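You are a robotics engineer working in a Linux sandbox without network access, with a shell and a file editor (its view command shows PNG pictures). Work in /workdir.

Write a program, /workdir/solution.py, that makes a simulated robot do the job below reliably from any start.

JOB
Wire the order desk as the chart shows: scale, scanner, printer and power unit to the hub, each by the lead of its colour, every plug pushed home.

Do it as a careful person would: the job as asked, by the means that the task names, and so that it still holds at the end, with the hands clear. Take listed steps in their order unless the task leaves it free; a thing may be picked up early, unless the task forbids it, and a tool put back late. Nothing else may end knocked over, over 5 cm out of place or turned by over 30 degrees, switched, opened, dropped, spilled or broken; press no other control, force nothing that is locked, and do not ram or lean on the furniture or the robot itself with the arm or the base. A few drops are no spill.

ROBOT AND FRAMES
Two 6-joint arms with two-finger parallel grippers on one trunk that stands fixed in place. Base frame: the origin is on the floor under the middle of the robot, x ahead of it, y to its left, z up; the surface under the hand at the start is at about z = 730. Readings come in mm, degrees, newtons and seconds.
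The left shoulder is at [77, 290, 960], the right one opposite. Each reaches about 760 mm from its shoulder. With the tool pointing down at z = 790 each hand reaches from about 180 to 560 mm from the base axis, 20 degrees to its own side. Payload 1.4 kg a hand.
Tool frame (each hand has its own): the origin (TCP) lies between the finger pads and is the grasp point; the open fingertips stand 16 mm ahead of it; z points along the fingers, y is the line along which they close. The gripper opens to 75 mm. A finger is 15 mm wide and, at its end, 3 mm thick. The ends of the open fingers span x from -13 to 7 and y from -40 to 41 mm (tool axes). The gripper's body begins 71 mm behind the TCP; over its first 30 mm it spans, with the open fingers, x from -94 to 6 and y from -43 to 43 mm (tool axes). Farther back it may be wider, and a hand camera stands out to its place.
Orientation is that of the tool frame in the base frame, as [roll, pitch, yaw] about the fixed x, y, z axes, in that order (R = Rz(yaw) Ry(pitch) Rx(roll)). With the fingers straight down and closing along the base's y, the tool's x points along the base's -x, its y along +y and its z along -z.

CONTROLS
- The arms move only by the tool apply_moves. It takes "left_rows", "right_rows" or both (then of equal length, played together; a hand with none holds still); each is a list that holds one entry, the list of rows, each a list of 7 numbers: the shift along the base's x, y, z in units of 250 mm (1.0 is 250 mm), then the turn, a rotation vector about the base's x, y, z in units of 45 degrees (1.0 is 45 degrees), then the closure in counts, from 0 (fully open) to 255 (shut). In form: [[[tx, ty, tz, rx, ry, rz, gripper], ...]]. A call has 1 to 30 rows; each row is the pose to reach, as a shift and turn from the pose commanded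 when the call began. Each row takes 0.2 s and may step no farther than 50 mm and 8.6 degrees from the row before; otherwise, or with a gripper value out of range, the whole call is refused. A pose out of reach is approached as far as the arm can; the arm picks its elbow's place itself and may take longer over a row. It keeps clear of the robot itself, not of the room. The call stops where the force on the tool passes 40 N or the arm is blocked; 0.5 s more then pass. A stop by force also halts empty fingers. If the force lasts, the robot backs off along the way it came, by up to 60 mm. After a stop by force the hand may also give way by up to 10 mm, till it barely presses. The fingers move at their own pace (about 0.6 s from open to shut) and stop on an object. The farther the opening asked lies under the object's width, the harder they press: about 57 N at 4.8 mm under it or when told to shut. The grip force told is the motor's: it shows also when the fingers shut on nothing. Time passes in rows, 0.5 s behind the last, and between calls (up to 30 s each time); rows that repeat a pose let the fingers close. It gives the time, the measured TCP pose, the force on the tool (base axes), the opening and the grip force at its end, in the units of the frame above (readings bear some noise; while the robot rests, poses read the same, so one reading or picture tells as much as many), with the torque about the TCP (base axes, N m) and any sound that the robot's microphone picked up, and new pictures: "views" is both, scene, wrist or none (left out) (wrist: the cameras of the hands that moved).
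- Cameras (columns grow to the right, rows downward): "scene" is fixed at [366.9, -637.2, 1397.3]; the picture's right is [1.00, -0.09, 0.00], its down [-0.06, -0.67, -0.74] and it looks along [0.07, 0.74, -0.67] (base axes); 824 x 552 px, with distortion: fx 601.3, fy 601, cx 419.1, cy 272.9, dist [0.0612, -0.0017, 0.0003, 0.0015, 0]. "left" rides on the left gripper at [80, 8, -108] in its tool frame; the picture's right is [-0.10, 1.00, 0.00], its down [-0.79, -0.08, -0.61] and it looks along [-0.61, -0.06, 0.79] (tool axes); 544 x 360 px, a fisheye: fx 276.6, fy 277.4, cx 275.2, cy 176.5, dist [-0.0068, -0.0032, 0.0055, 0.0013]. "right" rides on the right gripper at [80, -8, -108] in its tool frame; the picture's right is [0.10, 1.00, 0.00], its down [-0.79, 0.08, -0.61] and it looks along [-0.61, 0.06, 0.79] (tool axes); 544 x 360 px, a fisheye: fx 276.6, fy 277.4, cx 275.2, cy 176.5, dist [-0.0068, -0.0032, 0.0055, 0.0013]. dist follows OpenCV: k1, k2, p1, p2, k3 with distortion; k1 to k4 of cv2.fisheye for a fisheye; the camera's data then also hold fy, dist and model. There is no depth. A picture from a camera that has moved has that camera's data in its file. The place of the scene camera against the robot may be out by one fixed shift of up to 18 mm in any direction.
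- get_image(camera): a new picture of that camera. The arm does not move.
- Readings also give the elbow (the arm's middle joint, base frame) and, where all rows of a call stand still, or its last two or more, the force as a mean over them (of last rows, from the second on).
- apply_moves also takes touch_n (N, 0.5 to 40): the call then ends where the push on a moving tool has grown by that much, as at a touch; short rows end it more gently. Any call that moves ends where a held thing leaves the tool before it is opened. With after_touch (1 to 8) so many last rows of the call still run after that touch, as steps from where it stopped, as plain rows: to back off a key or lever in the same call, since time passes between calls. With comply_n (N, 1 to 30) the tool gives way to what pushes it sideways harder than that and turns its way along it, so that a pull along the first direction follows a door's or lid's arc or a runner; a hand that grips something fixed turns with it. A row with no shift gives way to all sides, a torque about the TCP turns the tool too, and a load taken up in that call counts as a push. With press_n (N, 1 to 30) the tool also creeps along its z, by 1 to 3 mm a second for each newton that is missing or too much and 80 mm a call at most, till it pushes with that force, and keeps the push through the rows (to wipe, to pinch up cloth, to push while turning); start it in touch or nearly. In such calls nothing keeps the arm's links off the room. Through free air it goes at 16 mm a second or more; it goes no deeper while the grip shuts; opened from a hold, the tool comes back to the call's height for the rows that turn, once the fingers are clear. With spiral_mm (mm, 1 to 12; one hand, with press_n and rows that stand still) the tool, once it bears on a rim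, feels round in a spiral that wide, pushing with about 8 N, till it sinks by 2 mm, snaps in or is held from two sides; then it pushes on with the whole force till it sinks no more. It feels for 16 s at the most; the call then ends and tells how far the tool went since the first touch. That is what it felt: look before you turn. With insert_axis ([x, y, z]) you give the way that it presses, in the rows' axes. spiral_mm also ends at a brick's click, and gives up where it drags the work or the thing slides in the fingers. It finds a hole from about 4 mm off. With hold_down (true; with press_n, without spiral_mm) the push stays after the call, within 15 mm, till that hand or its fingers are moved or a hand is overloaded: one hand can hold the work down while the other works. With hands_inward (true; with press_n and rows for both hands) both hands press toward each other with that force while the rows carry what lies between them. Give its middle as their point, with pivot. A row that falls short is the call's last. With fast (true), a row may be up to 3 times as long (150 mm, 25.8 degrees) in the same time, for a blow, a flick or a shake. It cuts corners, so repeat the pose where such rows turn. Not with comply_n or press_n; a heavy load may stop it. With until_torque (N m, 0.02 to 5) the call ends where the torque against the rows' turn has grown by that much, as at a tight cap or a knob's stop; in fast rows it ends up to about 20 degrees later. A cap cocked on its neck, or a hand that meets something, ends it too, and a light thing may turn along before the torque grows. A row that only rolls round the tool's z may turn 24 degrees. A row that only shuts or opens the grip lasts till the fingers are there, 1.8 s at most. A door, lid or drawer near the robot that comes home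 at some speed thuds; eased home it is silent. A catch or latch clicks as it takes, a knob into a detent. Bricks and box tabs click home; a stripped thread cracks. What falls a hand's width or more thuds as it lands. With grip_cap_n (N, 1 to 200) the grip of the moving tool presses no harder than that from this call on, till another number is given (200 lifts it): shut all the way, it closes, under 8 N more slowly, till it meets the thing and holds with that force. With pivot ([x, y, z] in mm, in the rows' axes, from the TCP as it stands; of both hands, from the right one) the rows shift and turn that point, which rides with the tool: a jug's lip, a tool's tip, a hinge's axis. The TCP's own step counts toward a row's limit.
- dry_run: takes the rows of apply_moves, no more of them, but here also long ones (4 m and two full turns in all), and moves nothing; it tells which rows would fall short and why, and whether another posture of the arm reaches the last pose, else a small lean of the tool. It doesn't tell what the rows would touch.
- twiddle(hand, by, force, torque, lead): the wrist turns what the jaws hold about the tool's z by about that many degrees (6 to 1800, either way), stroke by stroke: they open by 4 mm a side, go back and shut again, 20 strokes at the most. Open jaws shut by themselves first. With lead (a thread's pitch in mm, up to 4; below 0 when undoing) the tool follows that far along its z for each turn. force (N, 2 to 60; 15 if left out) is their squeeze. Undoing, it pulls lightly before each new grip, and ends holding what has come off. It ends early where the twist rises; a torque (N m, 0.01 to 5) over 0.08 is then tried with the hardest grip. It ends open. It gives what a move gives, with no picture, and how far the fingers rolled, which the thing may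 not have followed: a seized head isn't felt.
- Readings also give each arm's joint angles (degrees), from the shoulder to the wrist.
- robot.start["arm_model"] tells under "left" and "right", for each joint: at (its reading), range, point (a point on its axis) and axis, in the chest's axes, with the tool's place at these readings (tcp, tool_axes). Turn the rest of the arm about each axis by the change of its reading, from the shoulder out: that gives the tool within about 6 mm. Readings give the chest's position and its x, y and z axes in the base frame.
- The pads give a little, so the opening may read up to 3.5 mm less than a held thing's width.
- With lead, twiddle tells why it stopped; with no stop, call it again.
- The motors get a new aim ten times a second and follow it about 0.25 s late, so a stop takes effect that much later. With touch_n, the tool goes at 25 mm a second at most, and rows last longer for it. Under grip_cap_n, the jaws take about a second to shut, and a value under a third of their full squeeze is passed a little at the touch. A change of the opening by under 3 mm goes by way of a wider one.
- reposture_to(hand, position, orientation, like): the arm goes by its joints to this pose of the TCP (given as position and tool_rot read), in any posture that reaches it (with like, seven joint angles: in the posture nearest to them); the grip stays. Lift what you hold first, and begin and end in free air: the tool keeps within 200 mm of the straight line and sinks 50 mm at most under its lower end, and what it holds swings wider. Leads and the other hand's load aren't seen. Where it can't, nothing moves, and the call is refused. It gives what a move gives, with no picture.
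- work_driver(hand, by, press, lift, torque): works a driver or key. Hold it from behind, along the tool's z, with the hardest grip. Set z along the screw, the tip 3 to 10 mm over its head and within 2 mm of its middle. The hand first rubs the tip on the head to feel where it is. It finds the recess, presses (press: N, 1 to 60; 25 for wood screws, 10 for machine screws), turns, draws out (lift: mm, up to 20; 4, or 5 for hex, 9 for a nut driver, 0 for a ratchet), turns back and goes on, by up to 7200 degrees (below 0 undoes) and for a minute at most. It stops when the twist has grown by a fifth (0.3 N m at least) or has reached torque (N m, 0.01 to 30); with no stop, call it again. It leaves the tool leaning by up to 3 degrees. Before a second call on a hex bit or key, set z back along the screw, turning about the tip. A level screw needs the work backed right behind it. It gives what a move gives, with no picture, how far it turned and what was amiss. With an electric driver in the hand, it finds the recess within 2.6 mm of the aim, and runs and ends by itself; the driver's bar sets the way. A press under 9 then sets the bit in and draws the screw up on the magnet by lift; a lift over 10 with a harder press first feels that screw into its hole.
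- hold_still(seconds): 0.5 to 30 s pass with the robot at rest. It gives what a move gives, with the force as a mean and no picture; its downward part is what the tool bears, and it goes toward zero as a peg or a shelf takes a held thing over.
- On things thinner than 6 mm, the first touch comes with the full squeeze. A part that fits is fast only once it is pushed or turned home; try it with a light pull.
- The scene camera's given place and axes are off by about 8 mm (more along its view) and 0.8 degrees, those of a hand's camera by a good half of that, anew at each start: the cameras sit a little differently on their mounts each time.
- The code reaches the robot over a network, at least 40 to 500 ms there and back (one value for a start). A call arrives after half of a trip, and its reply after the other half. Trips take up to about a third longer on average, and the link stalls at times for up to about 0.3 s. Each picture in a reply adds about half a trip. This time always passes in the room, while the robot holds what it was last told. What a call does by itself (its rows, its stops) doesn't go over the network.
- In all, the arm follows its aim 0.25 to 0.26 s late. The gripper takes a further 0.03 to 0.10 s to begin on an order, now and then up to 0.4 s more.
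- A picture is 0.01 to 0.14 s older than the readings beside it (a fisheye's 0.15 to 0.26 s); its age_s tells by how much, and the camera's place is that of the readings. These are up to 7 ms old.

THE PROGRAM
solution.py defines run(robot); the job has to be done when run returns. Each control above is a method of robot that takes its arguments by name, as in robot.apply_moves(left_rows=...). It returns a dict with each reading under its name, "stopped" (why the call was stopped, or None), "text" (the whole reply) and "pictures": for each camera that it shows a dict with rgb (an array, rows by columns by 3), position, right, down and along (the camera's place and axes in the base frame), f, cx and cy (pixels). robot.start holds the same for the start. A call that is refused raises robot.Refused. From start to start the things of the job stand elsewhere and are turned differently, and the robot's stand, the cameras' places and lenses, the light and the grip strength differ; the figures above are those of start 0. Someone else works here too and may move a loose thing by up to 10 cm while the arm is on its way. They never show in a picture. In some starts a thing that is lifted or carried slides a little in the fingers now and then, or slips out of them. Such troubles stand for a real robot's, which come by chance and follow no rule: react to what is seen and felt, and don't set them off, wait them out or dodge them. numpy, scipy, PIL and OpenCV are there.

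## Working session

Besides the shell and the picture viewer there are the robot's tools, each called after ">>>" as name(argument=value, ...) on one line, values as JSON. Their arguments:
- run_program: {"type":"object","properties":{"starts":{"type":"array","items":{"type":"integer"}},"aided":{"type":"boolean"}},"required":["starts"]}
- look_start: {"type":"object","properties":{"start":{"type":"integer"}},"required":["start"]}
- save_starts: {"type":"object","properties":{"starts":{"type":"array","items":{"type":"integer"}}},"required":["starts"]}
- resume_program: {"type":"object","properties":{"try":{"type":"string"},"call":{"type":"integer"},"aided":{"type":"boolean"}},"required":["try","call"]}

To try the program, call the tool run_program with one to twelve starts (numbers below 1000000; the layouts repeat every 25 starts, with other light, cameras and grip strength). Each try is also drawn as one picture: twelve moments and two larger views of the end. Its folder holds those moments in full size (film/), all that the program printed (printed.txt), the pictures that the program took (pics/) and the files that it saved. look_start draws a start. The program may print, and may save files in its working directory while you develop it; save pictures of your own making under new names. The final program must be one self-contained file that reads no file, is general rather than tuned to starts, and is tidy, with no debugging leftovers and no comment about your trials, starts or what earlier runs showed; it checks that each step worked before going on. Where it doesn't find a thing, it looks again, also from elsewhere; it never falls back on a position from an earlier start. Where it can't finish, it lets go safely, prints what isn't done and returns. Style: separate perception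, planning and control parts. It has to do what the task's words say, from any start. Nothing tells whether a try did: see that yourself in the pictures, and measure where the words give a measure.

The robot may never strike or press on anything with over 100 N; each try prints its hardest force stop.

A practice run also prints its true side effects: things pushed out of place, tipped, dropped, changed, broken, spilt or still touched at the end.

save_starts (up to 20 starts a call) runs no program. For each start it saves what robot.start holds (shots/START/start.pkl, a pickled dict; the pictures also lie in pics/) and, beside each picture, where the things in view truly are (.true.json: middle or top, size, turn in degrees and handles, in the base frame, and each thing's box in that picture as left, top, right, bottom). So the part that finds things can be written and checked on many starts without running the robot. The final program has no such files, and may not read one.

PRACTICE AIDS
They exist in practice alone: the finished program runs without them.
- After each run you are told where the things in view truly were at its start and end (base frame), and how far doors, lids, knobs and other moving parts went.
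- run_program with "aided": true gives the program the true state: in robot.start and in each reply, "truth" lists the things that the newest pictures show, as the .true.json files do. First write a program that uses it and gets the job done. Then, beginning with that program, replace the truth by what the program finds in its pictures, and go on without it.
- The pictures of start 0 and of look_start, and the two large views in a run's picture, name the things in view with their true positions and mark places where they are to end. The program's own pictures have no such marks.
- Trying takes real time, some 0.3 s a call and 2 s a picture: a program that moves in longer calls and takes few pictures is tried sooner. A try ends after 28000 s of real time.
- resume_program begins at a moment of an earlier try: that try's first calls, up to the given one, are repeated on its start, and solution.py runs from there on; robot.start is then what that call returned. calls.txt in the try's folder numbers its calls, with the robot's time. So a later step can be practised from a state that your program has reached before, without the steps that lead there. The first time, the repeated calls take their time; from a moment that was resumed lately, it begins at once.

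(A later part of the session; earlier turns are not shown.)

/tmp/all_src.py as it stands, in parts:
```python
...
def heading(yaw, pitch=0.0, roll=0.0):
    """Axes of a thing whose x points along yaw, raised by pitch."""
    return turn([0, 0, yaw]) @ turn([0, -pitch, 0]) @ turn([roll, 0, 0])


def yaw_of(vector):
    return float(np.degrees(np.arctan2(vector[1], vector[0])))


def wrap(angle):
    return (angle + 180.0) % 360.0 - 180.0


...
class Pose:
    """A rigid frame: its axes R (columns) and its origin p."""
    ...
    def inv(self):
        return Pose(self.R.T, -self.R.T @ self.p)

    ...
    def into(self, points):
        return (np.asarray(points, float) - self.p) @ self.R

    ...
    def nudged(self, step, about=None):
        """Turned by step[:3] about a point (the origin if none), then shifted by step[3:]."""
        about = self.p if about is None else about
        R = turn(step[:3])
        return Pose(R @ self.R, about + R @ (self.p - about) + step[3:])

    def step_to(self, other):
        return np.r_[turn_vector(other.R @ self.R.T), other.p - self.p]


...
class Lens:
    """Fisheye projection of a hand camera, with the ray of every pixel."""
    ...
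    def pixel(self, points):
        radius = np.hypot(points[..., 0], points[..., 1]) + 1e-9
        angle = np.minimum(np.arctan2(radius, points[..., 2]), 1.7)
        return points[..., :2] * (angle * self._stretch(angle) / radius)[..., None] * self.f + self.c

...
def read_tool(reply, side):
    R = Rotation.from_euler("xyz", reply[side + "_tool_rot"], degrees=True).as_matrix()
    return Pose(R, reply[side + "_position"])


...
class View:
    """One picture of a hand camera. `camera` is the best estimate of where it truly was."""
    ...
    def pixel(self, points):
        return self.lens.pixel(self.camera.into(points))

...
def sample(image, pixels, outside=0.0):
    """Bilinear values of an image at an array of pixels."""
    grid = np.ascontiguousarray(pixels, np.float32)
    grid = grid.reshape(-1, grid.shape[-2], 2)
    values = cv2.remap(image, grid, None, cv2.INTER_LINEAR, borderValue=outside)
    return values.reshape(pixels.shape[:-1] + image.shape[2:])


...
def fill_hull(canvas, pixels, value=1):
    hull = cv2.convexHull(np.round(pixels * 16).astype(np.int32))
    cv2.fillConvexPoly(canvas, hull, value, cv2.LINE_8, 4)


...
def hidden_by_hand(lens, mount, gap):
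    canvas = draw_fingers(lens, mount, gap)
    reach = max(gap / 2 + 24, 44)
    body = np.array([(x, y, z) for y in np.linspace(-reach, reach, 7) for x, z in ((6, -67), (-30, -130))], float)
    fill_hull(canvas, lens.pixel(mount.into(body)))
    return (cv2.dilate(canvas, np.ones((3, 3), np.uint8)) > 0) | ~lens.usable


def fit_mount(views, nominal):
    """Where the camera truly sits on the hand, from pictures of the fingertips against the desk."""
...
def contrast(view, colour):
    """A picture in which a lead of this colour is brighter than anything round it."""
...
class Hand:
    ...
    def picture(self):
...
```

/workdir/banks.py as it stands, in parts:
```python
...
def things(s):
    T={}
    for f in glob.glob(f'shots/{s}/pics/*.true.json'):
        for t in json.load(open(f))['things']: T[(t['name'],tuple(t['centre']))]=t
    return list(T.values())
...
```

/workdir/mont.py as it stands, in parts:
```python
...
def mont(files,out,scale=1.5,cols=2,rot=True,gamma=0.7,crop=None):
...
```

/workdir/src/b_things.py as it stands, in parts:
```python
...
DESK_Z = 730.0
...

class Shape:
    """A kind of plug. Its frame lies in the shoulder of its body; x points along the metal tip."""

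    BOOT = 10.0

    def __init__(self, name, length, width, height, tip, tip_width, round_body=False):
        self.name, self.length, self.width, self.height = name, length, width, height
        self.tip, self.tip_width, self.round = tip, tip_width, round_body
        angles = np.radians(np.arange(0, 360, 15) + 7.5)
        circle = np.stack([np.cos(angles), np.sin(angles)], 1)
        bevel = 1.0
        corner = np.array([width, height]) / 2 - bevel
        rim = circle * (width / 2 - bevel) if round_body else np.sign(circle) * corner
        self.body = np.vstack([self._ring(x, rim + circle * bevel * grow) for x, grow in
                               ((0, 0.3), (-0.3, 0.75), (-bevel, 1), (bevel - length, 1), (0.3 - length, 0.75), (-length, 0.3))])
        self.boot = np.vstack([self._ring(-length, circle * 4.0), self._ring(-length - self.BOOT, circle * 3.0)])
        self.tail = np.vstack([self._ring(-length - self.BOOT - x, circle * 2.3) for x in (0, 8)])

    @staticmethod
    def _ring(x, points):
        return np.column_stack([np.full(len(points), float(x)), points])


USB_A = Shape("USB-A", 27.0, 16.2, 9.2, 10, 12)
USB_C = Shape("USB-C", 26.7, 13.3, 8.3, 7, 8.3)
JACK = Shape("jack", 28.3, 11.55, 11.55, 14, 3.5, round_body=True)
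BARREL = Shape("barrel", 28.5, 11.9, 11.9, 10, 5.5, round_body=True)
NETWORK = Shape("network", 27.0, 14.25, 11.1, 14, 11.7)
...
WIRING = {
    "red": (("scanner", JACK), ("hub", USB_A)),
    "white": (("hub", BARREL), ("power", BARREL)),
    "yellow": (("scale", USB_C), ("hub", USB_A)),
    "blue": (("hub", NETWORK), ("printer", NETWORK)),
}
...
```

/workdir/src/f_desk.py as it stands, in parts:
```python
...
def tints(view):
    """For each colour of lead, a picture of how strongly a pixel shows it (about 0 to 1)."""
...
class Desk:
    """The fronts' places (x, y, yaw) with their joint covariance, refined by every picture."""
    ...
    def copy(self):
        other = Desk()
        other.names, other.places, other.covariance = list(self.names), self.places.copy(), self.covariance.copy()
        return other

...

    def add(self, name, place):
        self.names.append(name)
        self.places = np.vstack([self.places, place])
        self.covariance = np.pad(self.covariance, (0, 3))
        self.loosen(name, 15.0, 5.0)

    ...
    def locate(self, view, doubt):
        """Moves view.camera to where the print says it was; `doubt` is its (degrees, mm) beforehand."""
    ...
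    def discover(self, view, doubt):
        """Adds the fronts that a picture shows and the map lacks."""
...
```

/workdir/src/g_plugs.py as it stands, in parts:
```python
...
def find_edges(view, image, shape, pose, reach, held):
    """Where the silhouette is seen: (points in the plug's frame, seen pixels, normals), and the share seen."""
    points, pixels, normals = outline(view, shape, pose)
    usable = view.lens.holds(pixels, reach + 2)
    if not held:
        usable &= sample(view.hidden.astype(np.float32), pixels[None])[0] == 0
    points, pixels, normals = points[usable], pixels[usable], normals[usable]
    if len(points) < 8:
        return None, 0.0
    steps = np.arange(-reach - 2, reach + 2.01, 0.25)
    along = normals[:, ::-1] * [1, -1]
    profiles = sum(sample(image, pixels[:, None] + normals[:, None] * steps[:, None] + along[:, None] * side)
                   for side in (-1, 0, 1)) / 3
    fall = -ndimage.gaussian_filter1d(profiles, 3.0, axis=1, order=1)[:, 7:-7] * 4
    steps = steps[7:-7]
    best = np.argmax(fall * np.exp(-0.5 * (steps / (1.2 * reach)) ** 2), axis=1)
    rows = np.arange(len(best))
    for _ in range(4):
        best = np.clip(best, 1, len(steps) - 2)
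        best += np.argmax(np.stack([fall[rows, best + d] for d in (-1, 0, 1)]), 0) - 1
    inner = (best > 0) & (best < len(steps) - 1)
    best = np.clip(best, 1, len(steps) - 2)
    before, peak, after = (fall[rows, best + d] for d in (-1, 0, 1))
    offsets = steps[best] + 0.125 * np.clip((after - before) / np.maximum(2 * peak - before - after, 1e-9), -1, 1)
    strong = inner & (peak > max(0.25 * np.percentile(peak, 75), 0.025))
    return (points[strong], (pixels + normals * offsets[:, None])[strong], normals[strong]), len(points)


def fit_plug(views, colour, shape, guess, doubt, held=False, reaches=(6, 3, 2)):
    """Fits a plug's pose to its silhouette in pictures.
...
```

View /workdir/v/b.png

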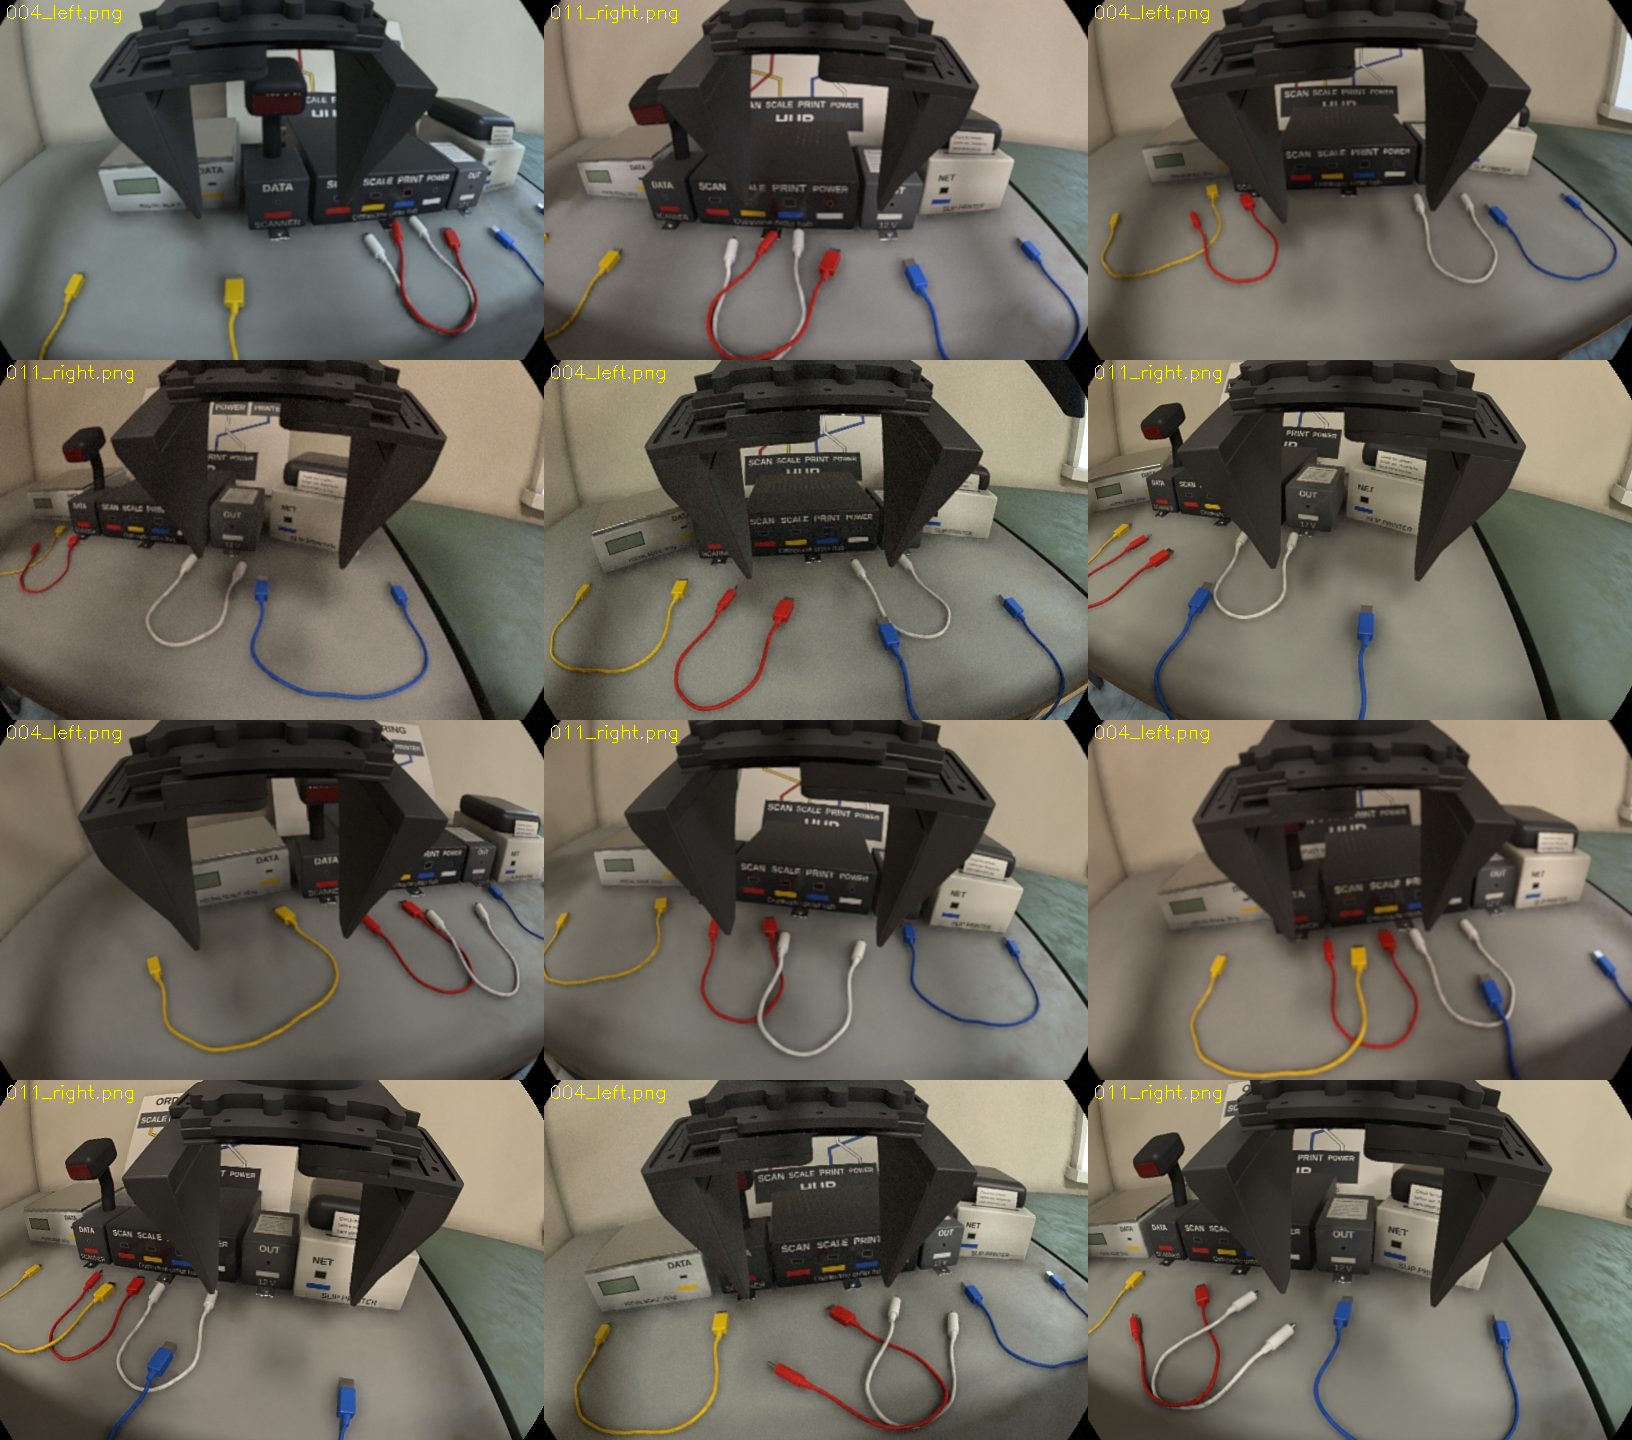

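```bash
cd /workdir; cat > src/h_find.py <<'E'


@dataclass
class Plug:
    """A plug as seen: `score` tells how well (0 to 1), `grain` how finely (mm to the pixel)."""
    colour: str
    shape: Shape
    pose: Pose
    score: float
    grain: float

    @property
    def middle(self):
        return self.pose.out([-self.shape.length / 2, 0, 0])


def lying(shape, middle, yaw):
    """Pose of a plug that lies on the desk with the middle of its body over a point."""
    R = heading(yaw)
    return Pose(R, np.array([middle[0], middle[1], DESK_Z + shape.height / 2 + 0.4]) + R[:, 0] * shape.length / 2)


def draw_boxes(canvas, view, boxes):
    """Fills what convex things (given by their corners) hide of a picture."""
    for corners in boxes:
        inner = np.linspace(0, 1, 5)[:, None, None, None]
        points = view.camera.into((corners[:, None] * inner + corners[None] * (1 - inner)).reshape(-1, 3))
        points = points[points[:, 2] > 0.25 * np.linalg.norm(points, axis=1)]
        if len(points) > 3:
            fill_hull(canvas, view.lens.pixel(points))


def covers(view, desk, seated):
    """For each colour, how much of each pixel its lead covers; and which pixels show the bare desk or leads."""
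    blocked = view.hidden.astype(np.uint8)
    draw_boxes(blocked, view, [corners for corners in desk.boxes()])
    rays = view.lens.rays @ view.camera.R.T
    ground = view.camera.p + rays * ((DESK_Z - view.camera.p[2]) / np.minimum(rays[..., 2], -1e-3))[..., None]
    local = desk.pose("bank").into(ground)
    clear = (blocked == 0) & (local[..., 0] > -300) & (local[..., 0] < 90) & (np.abs(local[..., 1]) < 520)
    found = {colour: np.clip((tints(view)[colour] - 0.08) / 0.3, 0, 1) for colour in ("red", "yellow", "blue")}
    pale = np.min(view.balanced, axis=2)
    plain = np.where(clear & (sum(found.values()) == 0), pale, 1.0)[::3, ::3]
    plain = cv2.resize(cv2.medianBlur(np.clip(plain * 100, 0, 255).astype(np.uint8), 25), pale.shape[::-1]) / 100.0
    found["white"] = np.clip((pale / np.maximum(plain, 0.5) - 1.1) / 0.3, 0, 1)
    found = {colour: (cover * clear).astype(np.float32) for colour, cover in found.items()}
    for plug in seated:
        mask = np.zeros_like(blocked)
        fill_hull(mask, view.pixel(plug.pose.out(plug.shape.body * [1.1, 1.3, 1.3])))
        found[plug.colour][mask > 0] = 0
    return found, clear


def from_above(view, image, low, size, grain=1.0, z=DESK_Z + 5.0):
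    """A picture laid out on a level: rows run along x, columns along y, from the corner `low`."""
    x, y = np.meshgrid(*(low[k] + grain * np.arange(size[k]) for k in (0, 1)), indexing="ij")
    return sample(image, view.pixel(np.stack([x, y, np.full_like(x, z)], -1)))


def plug_stencil(shape, yaw, ray, half=36):
    """Weights that score a lying plug's look from above along a ray: its parts count for, their surround against."""
    pose = lying(shape, (0, 0), yaw)
    parts = []
    for points in (shape.body, np.vstack([shape.boot, shape.tail]), shape.tail * [-1, 1, 1] - [shape.length, 0, 0]):
        points = pose.out(points)
        flat = points[:, :2] + ray[:2] * ((DESK_Z + 5.0 - points[:, 2]) / ray[2])[:, None]
        canvas = np.zeros((2 * half + 1,) * 2, np.uint8)
        fill_hull(canvas, flat[:, ::-1] + half)
        parts.append(canvas)
    body, tail, nose = parts
    disc = cv2.getStructuringElement(cv2.MORPH_ELLIPSE, (9, 9))
    surround = cv2.dilate(body, disc) & ~body & ~cv2.dilate(tail, disc[2:7, 2:7]) & 1
    tail = tail & ~body & 1
    return sum(weight * part.astype(np.float32) / max(part.sum(), 1)
               for weight, part in ((0.8, body), (0.2, tail), (-0.8, surround), (-0.2, nose)))


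def find_plugs(view, cover, colour, shapes, low=(170.0, -620.0), size=(470, 1240)):
    """The lying plugs of one colour in a picture. For each place, every shape that may lie there."""
    top = from_above(view, cover, low, size)
    thick = cv2.GaussianBlur(top, (0, 0), 4.0)
    peaks = np.argwhere((thick == ndimage.maximum_filter(thick, 25)) & (thick > 0.55))
    top = np.pad(top, 48)
    plugs = []
    for row, column in peaks[np.argsort(-thick[tuple(peaks.T)])][:10]:
        spot = np.array([low[0] + row, low[1] + column, DESK_Z + 5.0])
        ray = spot - view.camera.p
        if -ray[2] < 0.3 * np.linalg.norm(ray) or any(np.linalg.norm(plug.middle - spot) < 12 for plug in plugs):
            continue
        window = top[row:row + 97, column:column + 97]
        for shape in shapes:
            def match(yaw):
                scores = cv2.matchTemplate(window, plug_stencil(shape, yaw, ray), cv2.TM_CCORR)
                return scores.max(), yaw, np.unravel_index(np.argmax(scores), scores.shape)

            _, yaw, _ = max(map(match, range(-180, 180, 15)))
            score, yaw, at = max(map(match, range(yaw - 9, yaw + 10, 3)))
            if score > 0.45:
                pose = lying(shape, spot[:2] + at - 12, yaw)
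                pose, share = fit_plug([view], colour, shape, pose, (1, 1, 6, 3, 3, 0.3), reaches=(3, 2))
                grain = ray @ ray / -ray[2] / view.lens.f[0]
                plugs.append(Plug(colour, shape, pose, 0.5 * (score + share), grain))
    return plugs
E
python - <<'E'
import re
s=open('/workdir/src/b_things.py').read()
s=s.replace('''class Shape:''','''

def box(low, high):
    return np.array([(x, y, z) for x in (low[0], high[0]) for y in (low[1], high[1]) for z in (low[2], high[2])], float)


# The devices as boxes (lowest and highest corner) in the frame of their body.
BOXES = {
    "bank": [((0, -95, 0), (135, 95, 68)), ((0, 111, 0), (90, 171, 68)), ((0, -164, 0), (90, -118, 68)),
             ((1, 114, 140), (68, 168, 188)), ((45, 128, 68), (80, 154, 150))],
    "printer": [((0, -89, 0), (150, 23, 85)), ((15, -89, 85), (150, 23, 128))],
    "scale": [((0, -28, 0), (190, 152, 75))],
}


class Shape:''',1).replace('\n\n\n\n\ndef box','\n\n\ndef box')
open('/workdir/src/b_things.py','w').write(s)
s=open('/workdir/src/f_desk.py').read()
s=s.replace('''    def add(self, name, place):''','''    def boxes(self):
        """The corners of each box of the known devices."""
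        return [self.pose(name).out(box(*corners)) for name in self.names for corners in BOXES[name]]

    def add(self, name, place):''')
open('/workdir/src/f_desk.py','w').write(s)
s=open('/workdir/src/g_plugs.py').read()
s=s.replace("max(0.25 * np.percentile(peak, 75), 0.025)","max(0.12 * np.percentile(peak, 75), 0.02)")
open('/workdir/src/g_plugs.py','w').write(s)
E
cat > t_find.py <<'E'
from lib import *
import sys,time
from banks import things
TOT={47:USB_A,44:USB_C,52:JACK,48:BARREL,51:NETWORK}
def true_plugs(T):
    R=[]
    for t in T:
        if t['name'].endswith(' plug'):
            sh=TOT[int(t['size'][2])];H=heading(t['yaw']+90)
            c=np.array(t['centre'])+H[:,0]*(t['size'][2]/2-sh.tip)
            R.append(Plug(t['name'][:-5],sh,Pose(H,c),1,0))
    return R
def run_views(path):
    out=pickle.load(open(path,'rb'));V=[];last=None;M={}
    for i,o in enumerate(out):
        if 'left_position' in o: last=o
        for c,p in o.get('pictures',{}).items():
            if c=='scene': continue
            k=(p['f'],p['cx'],p['cy'])
            if k not in M:M[k]=[Lens(p),[]]
            lens,st=M[k];t=read_tool(last,c);v=View(lens,p,t,last[c+'_finger_gap']);nom=t.inv@v.read
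            if len(st)<7 and v.gap>30:
                m=fit_mount([v],nom)
                if m is not None: st.append(nom.step_to(m))
            v.mount=nom.nudged(np.median(st,0)) if st else nom
            v.camera=t@v.mount;v.hidden=hidden_by_hand(lens,v.mount,v.gap);v.side=c;v.i=i;v.o=last;V.append(v)
    return V
if __name__=='__main__':
  ims=[]
  for s in map(int,sys.argv[1:]):
    V=run_views(f'runs/011_start{s}/all.pkl')[:8];D=Desk()
    for v in V*2: D.locate(v,(2.5,3.));D.discover(v,(2.5,3.))
    T=true_plugs(things(s));print('start',s,D.names)
    for v in V[2:]:
        t0=time.time();C,clear=covers(v,D,[]);line=''
        for c in WIRING:
            for p in find_plugs(v,C[c],c,{w[1] for w in WIRING[c]}):
                q=min((q for q in T if q.colour==c),key=lambda q:np.linalg.norm(q.middle-p.middle));d=np.linalg.norm((q.middle-p.middle)[:2])
                e=wrap(yaw_of(p.pose.R[:,0])-yaw_of(q.pose.R[:,0]))
                line+=' %s%s%.2f(%.0f,%.0f)'%(c[0],'!!' if d>25 else ':' if q.shape==p.shape else '?',p.score,d,e)
        print('  ',v.side[0],int(v.located),'%.1fs'%(time.time()-t0),line)
        im=v.rgb.copy()
        im[~clear]*=.5
        for c,col in(('red',(255,0,0)),('yellow',(255,255,0)),('blue',(0,0,255)),('white',(0,255,255))): im+=(np.array(col)-im)*C[c][...,None]
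        ims.append(im.astype(np.uint8)[:,:,::-1])
  from mont import mont
  mont(ims[:12],'v/b.png',1,3,gamma=1)
E
python t_find.py 1 3 4 10 17 23
```

```text
start 1 ['bank', 'scale', 'printer']Traceback (most recent call last):
  File "/workdir/t_find.py", line 37, in <module>
    for p in find_plugs(v,C[c],c,{w[1] for w in WIRING[c]}):
             ~~~~~~~~~~^^^^^^^^^^^^^^^^^^^^^^^^^^^^^^^^^^^^
  File "/tmp/all_src.py", line 896, in find_plugs
    _, yaw, _ = max(map(match, range(-180, 180, 15)))
                ~~~^^^^^^^^^^^^^^^^^^^^^^^^^^^^^^^^^^
  File "/tmp/all_src.py", line 893, in match
    scores = cv2.matchTemplate(window, plug_stencil(shape, yaw, ray), cv2.TM_CCORR)
cv2.error: OpenCV(4.12.0) /io/opencv/modules/imgproc/src/templmatch.cpp:1168: error: (-215:Assertion failed) (depth == CV_8U || depth == CV_32F) && type == _templ.type() && _img.dims() <= 2 in function 'matchTemplate'
```

View /workdir/v/b.png

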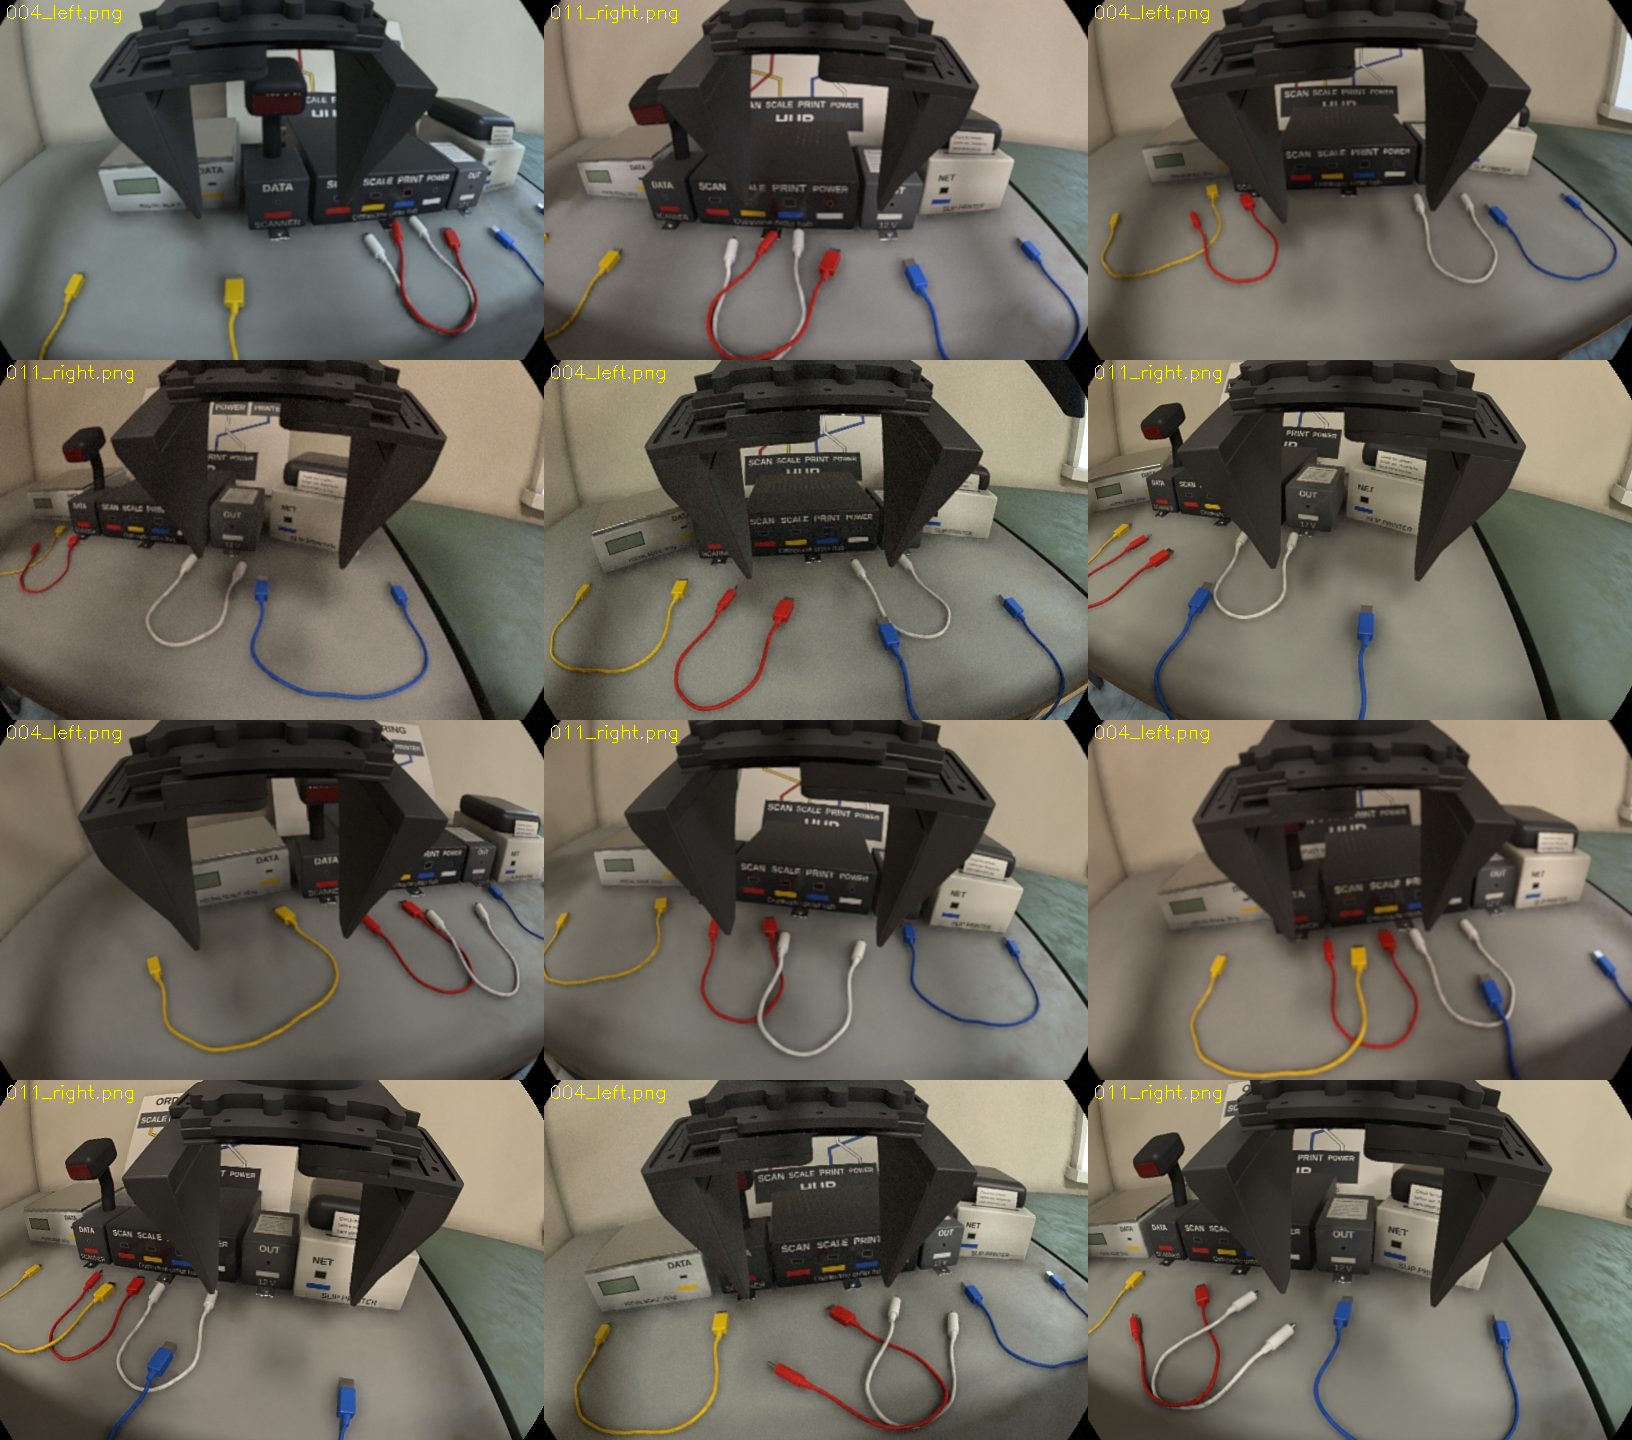

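```bash
cd /workdir; python - <<'E'
s=open('/workdir/src/h_find.py').read()
s=s.replace("part.astype(np.float32) / max(part.sum(), 1)","part.astype(np.float32) / max(int(part.sum()), 1)")
open('/workdir/src/h_find.py','w').write(s)
E
python t_find.py 1 10 23
```

```text
start 1 ['bank', 'scale', 'printer']
   l 1 1.1s  r:0.72(8,-6) r?0.71(8,5) r?0.55(8,-17) r:0.88(7,1) r!!0.36(94,32) r!!0.41(128,-108) r!!0.48(103,-35) w!!0.37(349,176) w!!0.41(353,-150) w!!0.39(352,-145) y:0.91(2,3) y?0.67(2,16) y?0.58(4,7) y:0.87(4,1) b:0.72(11,2) b:0.47(14,127)
   l 1 0.8s  r:0.74(9,-4) r?0.43(8,3) r?0.56(9,-15) r:0.81(8,0) r!!0.39(123,125) w!!0.46(347,-162) w!!0.46(346,179) w!!0.46(346,177) w!!0.46(346,177) w!!0.30(343,-129) y:0.92(1,3) y?0.67(1,16) y?0.61(5,-7) y:0.93(4,1) b:0.78(11,2)
   l 1 0.6s  r?0.55(8,-19) r:0.69(8,-6) r:0.76(7,-4) r?0.70(7,4) w:0.48(15,-10) w:0.44(12,-12) w!!0.45(90,-40) y?0.63(5,2) y:0.89(4,1) y:0.92(1,1) y?0.70(0,1)
   r 1 0.9s  r:0.92(9,3) r?0.56(6,3) r!!0.37(36,-15) r!!0.40(99,30) r!!0.42(125,122) r!!0.34(120,142) y?0.82(4,0) y:0.85(4,3) y:0.57(11,34) y?0.51(16,34) b:0.82(14,0) b:0.80(11,-0)
   r 1 1.0s  r:0.91(9,2) r?0.59(6,3) r?0.64(12,2) r:0.89(8,2) r!!0.41(100,28) y?0.68(5,-1) y:0.89(4,2) b:0.80(14,-1) b:0.80(11,-1)
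   r 1 0.8s  r:0.91(9,2) r?0.58(6,-0) r?0.64(9,25) r:0.85(8,2) r!!0.36(50,173) r!!0.43(31,-179) r!!0.36(115,-64) w:0.72(9,5) w:0.82(9,3) b:0.89(11,2) b:0.78(14,0) b!!0.28(26,-178)
start 10 ['bank', 'scale', 'printer']
   l 1 0.7s  r:0.47(20,-5) r?0.65(21,-1) r!!0.50(51,-9) y?0.81(3,-0) y:0.74(3,-5) b:0.61(7,-12)
   l 1 0.8s  r:0.89(5,-4) r?0.50(7,3) r?0.61(6,-2) r:0.89(4,-1) w!!0.28(109,-34) w!!0.27(275,144) w!!0.70(99,-136) w:0.49(13,-7) y?0.72(4,-1) y:0.75(4,-5) y:0.89(2,-0) y?0.71(3,3) b:0.64(7,-11)
   l 1 0.7s  r:0.87(6,-4) r?0.83(6,0) r?0.62(6,-24) r:0.86(6,-4) w!!0.73(46,177) w:0.52(19,-8) y?0.73(5,-7) y:0.85(4,-4) y:0.70(3,-5) y?0.62(3,-16) b:0.61(9,-16)
   r 1 1.0s  r:0.88(5,1) r?0.50(7,-14) r!!0.51(78,-10) r!!0.35(127,161) w!!0.47(367,-27) y:0.70(2,7) y?0.63(5,14) y?0.48(20,-11) b:0.68(11,-9) b!!0.30(148,129)
   r 1 1.1s  r:0.87(5,-1) r?0.58(7,1) r?0.66(7,-2) r:0.77(6,-0) r!!0.34(128,162) r!!0.39(144,-113) y:0.69(2,6) y?0.64(4,13) y?0.81(2,-4) y:0.82(3,2) b:0.77(9,-9) b:0.78(7,1)
   r 1 0.9s  r:0.72(4,5) r?0.67(6,-9) r?0.59(2,15) r:0.86(4,1) r!!0.35(132,168) r!!0.43(58,180) r!!0.47(142,-115) w:0.87(3,0) w:0.60(24,13) w!!0.51(371,-166) y?0.80(1,-1) y:0.72(1,5) b:0.87(6,1) b:0.72(8,-8)
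start 23 ['bank', 'scale']
   l 1 1.1s  r:0.89(4,0) r?0.59(13,-179) r?0.64(8,0) r:0.94(4,-0) r!!0.41(131,149) r!!0.37(98,28) r!!0.34(76,-15) w!!0.59(270,81) w!!0.57(270,76) y:0.85(4,3) y?0.69(3,15) y?0.73(5,0) b:0.73(5,-5) b:0.70(4,-5)
   l 1 1.3s  r:0.93(4,-1) r?0.56(3,-0) r?0.59(4,1) r:0.94(4,-1) r!!0.42(132,-107) r!!0.50(44,-180) y:0.87(5,2) y?0.69(3,13) y?0.68(6,-6) y:0.92(5,1) y!!0.40(125,66) b:0.73(4,-0) b:0.78(4,-1) b!!0.44(162,-85)
   l 1 0.8s  r:0.91(4,-1) r?0.60(3,4) r?0.66(3,-0) r:0.89(4,0) r!!0.45(43,176) r!!0.42(65,-5) r!!0.49(116,-139) y?0.76(6,0) y:0.75(5,-3) y:0.84(4,1) y?0.65(3,11) b:0.75(6,-8)
   r 1 0.7s  r:0.89(4,2) r?0.58(4,1) r?0.61(5,16) r:0.89(4,-0) r!!0.38(135,143) r!!0.51(87,-180) w!!0.31(282,17) w:0.88(6,-2) w:0.79(2,-1) y?0.81(5,-0) y:0.85(4,3) b:0.85(5,2) b:0.45(7,-4)
   r 1 0.8s  r:0.91(5,0) r?0.57(4,0) r?0.59(6,14) r:0.92(4,1) r!!0.35(136,142) r!!0.47(89,-178) w:0.93(5,-2) w!!0.62(294,-1) w!!0.28(255,15) w:0.92(4,1) y?0.81(5,-1) y:0.86(5,3) b:0.79(4,-4) b:0.92(4,1) b!!0.35(32,167)
   r 1 0.6s  r:0.77(4,4) r?0.68(3,-5) r!!0.50(134,113) w:0.87(6,-2) w:0.88(5,1) y?0.64(10,45) y:0.67(14,53) b:0.91(4,1) b:0.92(4,1)
```

View /workdir/v/b.png

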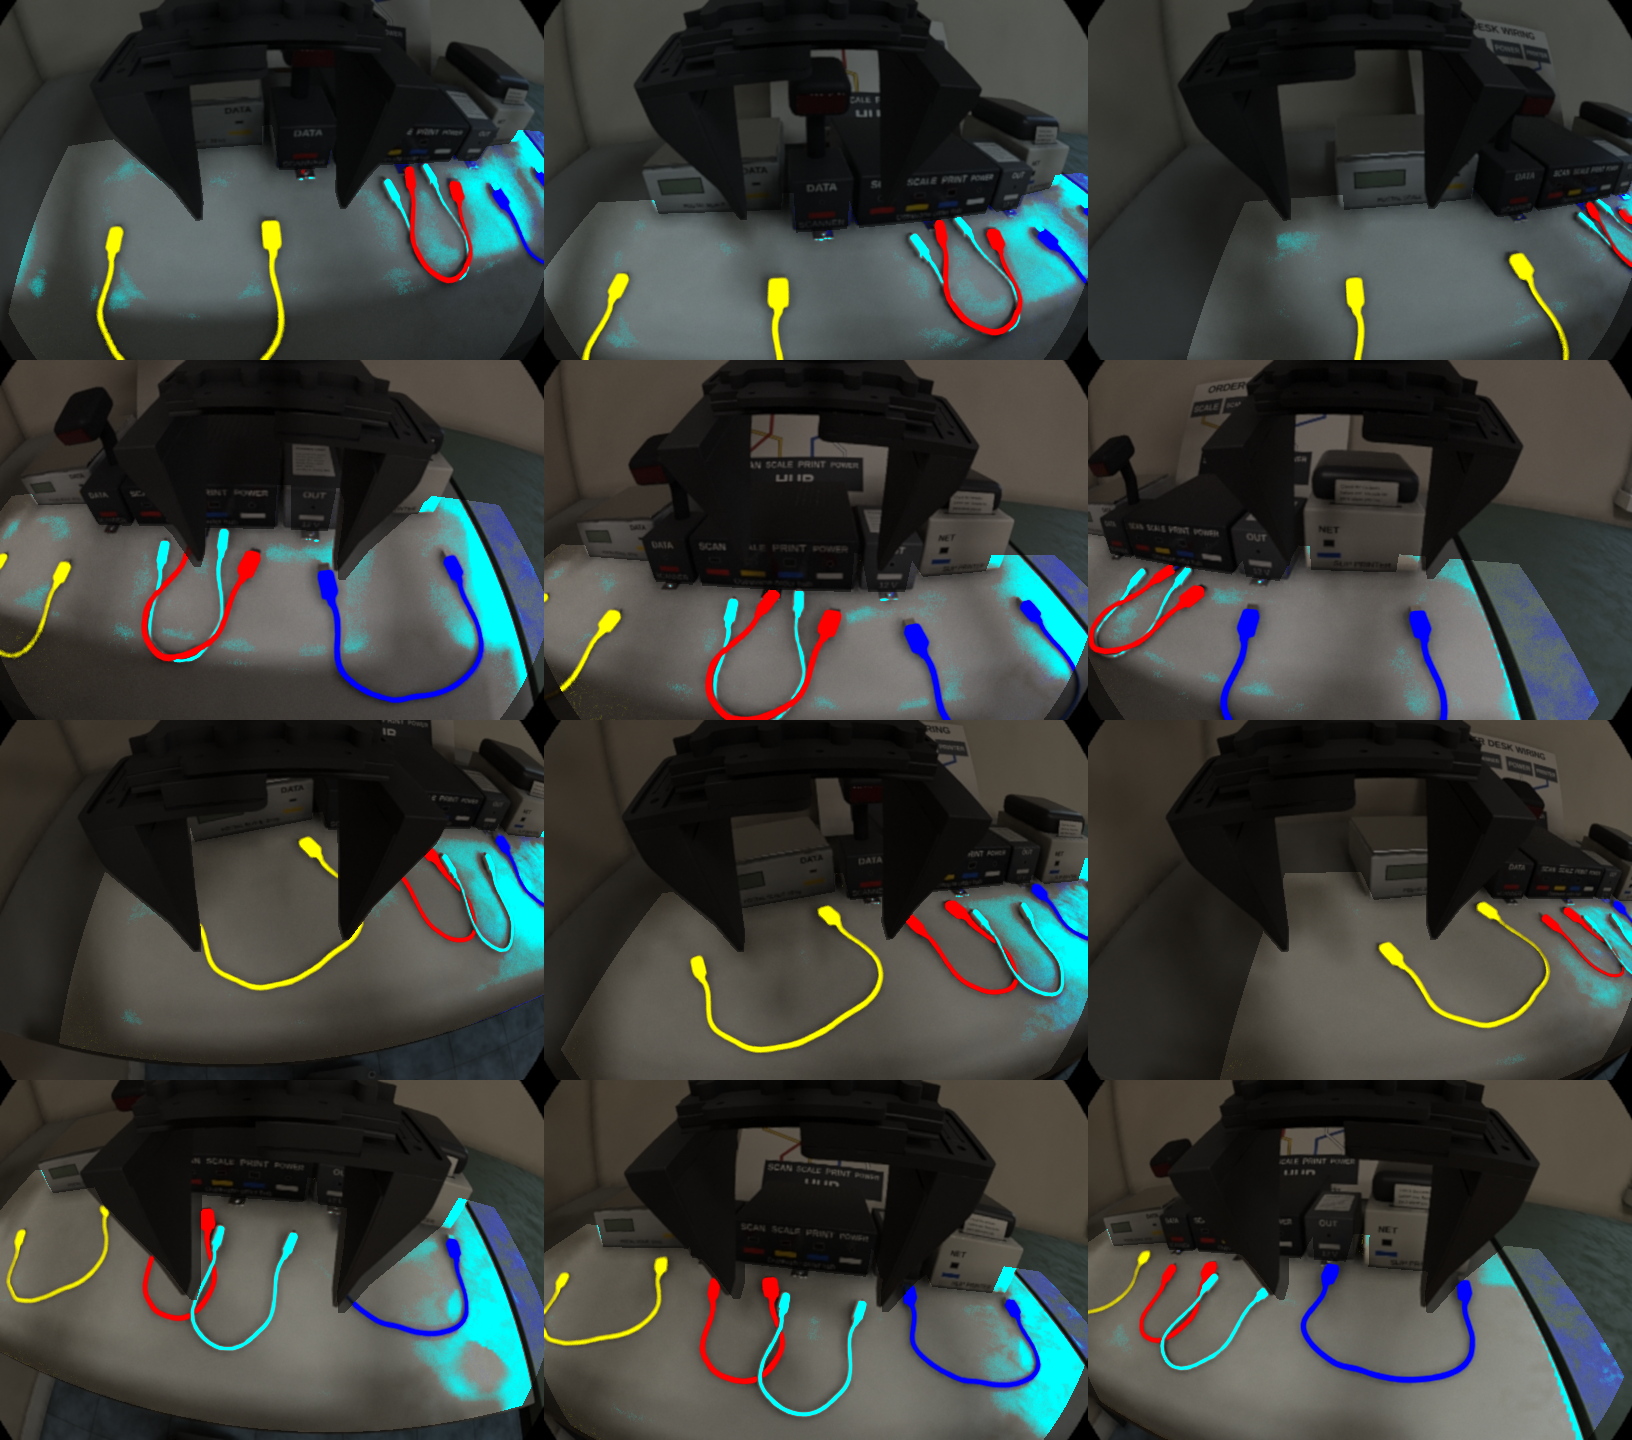

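```bash
cd /workdir; python - <<'E'
s=open('/workdir/src/h_find.py').read()
a=s.index('    found = {colour: np.clip((tints');b=s.index('    for plug in seated:')
s=s[:a]+'''    found, coloured = {}, np.zeros_like(clear)
    for colour in ("red", "yellow", "blue"):
        tinted = (cv2.GaussianBlur(tints(view)[colour], (0, 0), 0.8) > 0.17) & clear
        strength = contrast(view, colour)
        full = cv2.dilate(cv2.GaussianBlur(strength, (0, 0), 1.0), np.ones((9, 9)))
        found[colour] = np.clip((strength / np.maximum(full, 0.25) - 0.2) / 0.45, 0, 1) * tinted
        coloured |= tinted
    pale = cv2.GaussianBlur(contrast(view, "white"), (0, 0), 0.6)
    bare = clear & ~ndimage.binary_dilation(coloured, iterations=3) & (pale > 0.5)
    for _ in range(3):
        plain = cv2.GaussianBlur(pale * bare, (0, 0), 12) / (cv2.GaussianBlur(bare.astype(np.float32), (0, 0), 12) + 1e-4)
        strength = pale / np.maximum(plain, 0.5) - 1
        bare &= ~ndimage.binary_dilation(strength > 0.15, iterations=2)
    full = cv2.dilate(strength * clear, np.ones((9, 9)))
    found["white"] = np.clip((strength / np.maximum(full, 0.4) - 0.2) / 0.4, 0, 1) * (clear & ~coloured)
'''+s[b:]
s=s.replace("(local[..., 0] > -300) & (local[..., 0] < 90) & (np.abs(local[..., 1]) < 520)","(local[..., 0] > -300) & (local[..., 0] < 90) & (np.abs(local[..., 1] - 30) < 480)")
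s=s.replace("(thick > 0.55)","(thick > 0.5)")
open('/workdir/src/h_find.py','w').write(s)
s=open('/workdir/src/b_things.py').read()
s=s.replace("[((0, -89, 0), (150, 23, 85)), ((15, -89, 85), (150, 23, 128))]","[((0, -157, 0), (150, 23, 85)), ((15, -157, 85), (150, 23, 128))]")
open('/workdir/src/b_things.py','w').write(s)
E
python t_find.py 1 10 23 | cut -c1-260; grep -h -A12 'slip printer' shots/0/pics/000_scene.true.json | tr -d ' \n' | cut -c1-400
```

```text
start 1 ['bank', 'scale', 'printer']
   l 1 1.3s  r:0.67(8,-6) r?0.74(8,3) r?0.55(9,1) r:0.85(7,1) r?0.48(18,168) r:0.49(22,-175) r!!0.47(103,-35) w!!0.43(465,180) w!!0.40(465,-179) w!!0.56(330,-111) w!!0.48(351,-52) w:0.58(9,-4) y?0.64(4,7) y:0.88(4,1) y:0.91(2,3) y?0.65(1,16) b!!0.52(165,-18) b
   l 1 0.9s  r:0.72(9,-3) r?0.70(7,3) r?0.55(10,-0) r:0.77(8,-0) r!!0.41(31,177) w!!0.45(452,165) w!!0.49(326,-104) w!!0.47(351,-10) w:0.58(9,-4) w:0.68(8,-2) w!!0.54(310,138) y:0.91(1,3) y?0.65(1,17) y?0.65(4,-7) y:0.92(4,1) b:0.82(11,1)
   l 1 0.7s  r:0.74(7,-3) r?0.71(7,4) r?0.49(9,-18) r:0.75(8,-5) w!!0.49(52,-167) w!!0.64(38,-30) w:0.45(14,-12) w:0.43(12,-12) w!!0.58(69,175) y?0.66(5,1) y:0.87(4,1) y:0.92(1,1) y?0.66(0,1) b!!0.47(88,93)
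   r 1 1.0s  r:0.92(9,3) r?0.58(6,3) r!!0.46(37,-2) r!!0.33(107,-167) w!!0.53(403,174) w:0.90(7,2) w:0.86(8,2) y?0.88(4,2) y:0.87(4,3) y:0.53(15,36) y!!0.45(136,106) b:0.83(14,0) b:0.80(11,-0)
   r 1 0.8s  r:0.91(9,2) r?0.60(6,3) r?0.59(12,1) r:0.92(8,2) w!!0.38(371,-35) w:0.90(8,1) w:0.88(9,1) y?0.76(5,-1) y:0.92(4,2) b:0.83(14,-2) b:0.80(11,-1)
   r 1 0.7s  r:0.91(9,2) r?0.56(10,2) r?0.55(11,20) r:0.90(8,2) w:0.68(9,5) w:0.81(9,3) b:0.91(11,2) b:0.77(14,-0)
start 10 ['bank', 'scale', 'printer']
   l 1 0.7s  r:0.41(20,-5) r?0.63(22,0) r!!0.35(50,157) r!!0.51(51,-9) w:0.53(5,-4) w:0.67(4,0) y?0.87(3,-0) y:0.74(3,-5) y!!0.43(27,163) b:0.67(7,-12) b!!0.42(99,-174) b!!0.42(51,-11)
   l 1 0.8s  r:0.84(5,-5) r?0.71(6,-3) r?0.51(10,-2) r:0.82(4,-2) r!!0.31(44,164) r!!0.46(36,-178) w:0.45(12,-13) w:0.53(5,-5) y?0.78(4,-2) y:0.75(4,-5) y:0.89(2,-0) y?0.68(3,3) b:0.67(7,-11) b!!0.64(112,-141) b!!0.32(52,-16)
   l 1 1.2s  r:0.86(6,-5) r?0.86(6,-0) r?0.57(6,-24) r:0.87(6,-5) r!!0.57(35,178) r!!0.50(35,-178) r!!0.47(68,156) r!!0.45(33,177) w!!0.73(49,163) w:0.53(18,-8) w!!0.44(505,93) y?0.76(5,-8) y:0.85(4,-4) y:0.69(3,-5) y?0.58(3,-16) b:0.64(9,-18) b!!0.75(38,164)
   r 1 1.1s  r:0.88(5,0) r?0.60(6,-3) r!!0.50(78,-10) r!!0.33(127,161) w:0.86(4,-1) w:0.83(7,-0) y:0.73(2,7) y?0.63(5,14) y!!0.46(33,-173) y!!0.41(36,-168) y?0.55(20,-11) y:0.48(22,3) y!!0.34(120,52) b:0.70(11,-10) b!!0.32(142,131)
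   r 1 1.1s  r:0.89(5,-1) r?0.58(7,1) r?0.46(3,10) r:0.74(7,2) r!!0.32(50,-169) r!!0.49(36,174) w:0.85(4,-0) w:0.80(6,-1) y:0.71(2,6) y?0.63(4,13) y?0.84(3,-4) y:0.84(3,2) y!!0.48(32,-180) y!!0.49(62,175) b:0.78(9,-9) b:0.77(7,1) b!!0.41(29,169)
   r 1 1.1s  r:0.71(4,5) r?0.68(5,-9) r?0.55(1,15) r:0.89(4,1) r!!0.51(62,-5) r!!0.37(96,153) r!!0.35(132,168) r!!0.47(142,-115) w:0.83(3,0) w:0.59(24,13) w!!0.47(188,20) y?0.85(1,-1) y:0.76(2,5) y!!0.36(36,-168) b:0.90(7,2) b:0.72(8,-8)
start 23 ['bank', 'scale']
   l 1 1.1s  r:0.87(4,0) r?0.52(3,2) r?0.57(4,1) r:0.92(4,-0) r!!0.35(75,-15) w!!0.45(236,132) w!!0.58(193,119) w:0.72(4,-1) y:0.89(4,3) y?0.68(3,15) y!!0.36(123,63) b:0.78(5,-4) b:0.70(3,-6)
   l 1 1.2s  r:0.91(4,-1) r?0.70(4,1) r?0.60(8,-0) r:0.93(4,-1) r!!0.43(29,170) w!!0.41(268,73) w!!0.41(268,73) w!!0.41(268,73) w!!0.43(269,61) w!!0.41(268,73) w!!0.41(268,73) w!!0.41(268,73) w!!0.41(268,73) w!!0.41(268,73) w!!0.41(268,73) y:0.91(4,2) y?0.70(3
   l 1 0.9s  r:0.87(4,-1) r?0.61(4,-10) r?0.62(3,-0) r:0.89(4,0) r!!0.47(43,176) r!!0.43(120,-133) y?0.80(6,0) y:0.74(5,-3) y:0.86(4,1) y?0.64(3,11) y!!0.39(31,-174) b:0.74(6,-13) b!!0.50(163,-60) b!!0.26(82,174)
   r 1 0.9s  r:0.89(4,2) r?0.53(3,-4) r?0.54(6,16) r:0.90(4,0) r!!0.47(87,180) r!!0.47(30,-174) w:0.86(6,-2) w!!0.42(238,-162) w:0.73(2,-2) y?0.87(5,-0) y:0.89(4,3) y!!0.45(33,-178) b:0.84(5,2) b:0.42(8,-4)
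   r 1 1.0s  r:0.92(4,0) r?0.57(4,0) r?0.54(7,15) r:0.91(4,1) r!!0.44(30,-172) r!!0.47(86,179) w!!0.46(231,-167) w!!0.46(231,-167) w!!0.46(231,-167) w!!0.46(231,-167) w!!0.46(231,-167) w!!0.46(231,-167) w!!0.46(231,-167) w!!0.46(231,-167) w!!0.48(230,-163) w!!
   r 1 0.7s  r:0.78(4,4) r?0.68(3,-4) r!!0.52(134,112) r!!0.43(29,-174) r!!0.58(27,178) w!!0.50(296,125) w:0.83(6,-2) w:0.84(5,1) y?0.68(10,41) y:0.62(15,54) b:0.91(4,1) b:0.91(4,1)
{"time_s":0.0,"things":[{"name":"redlead","centre":[350.0,150.0,733.0],"corners":[[405.0,100.0,735.0],[422.0,170.0,736.0],[317.0,184.0,732.0],[304.0,140.0,732.0]],"top_z":736.0,"box":[331,244,393,274]},{"name":"redplug","centre":[445.0,164.0,736.0],"size":[12.0,12.0,52.0],"yaw":-104.0,"tilt":90,"foot_top_z":[730.0,742.0],"box":[392,242,422,250]},{"name":"redplug","centre":[426.0,95.0,735.0],"size"
```

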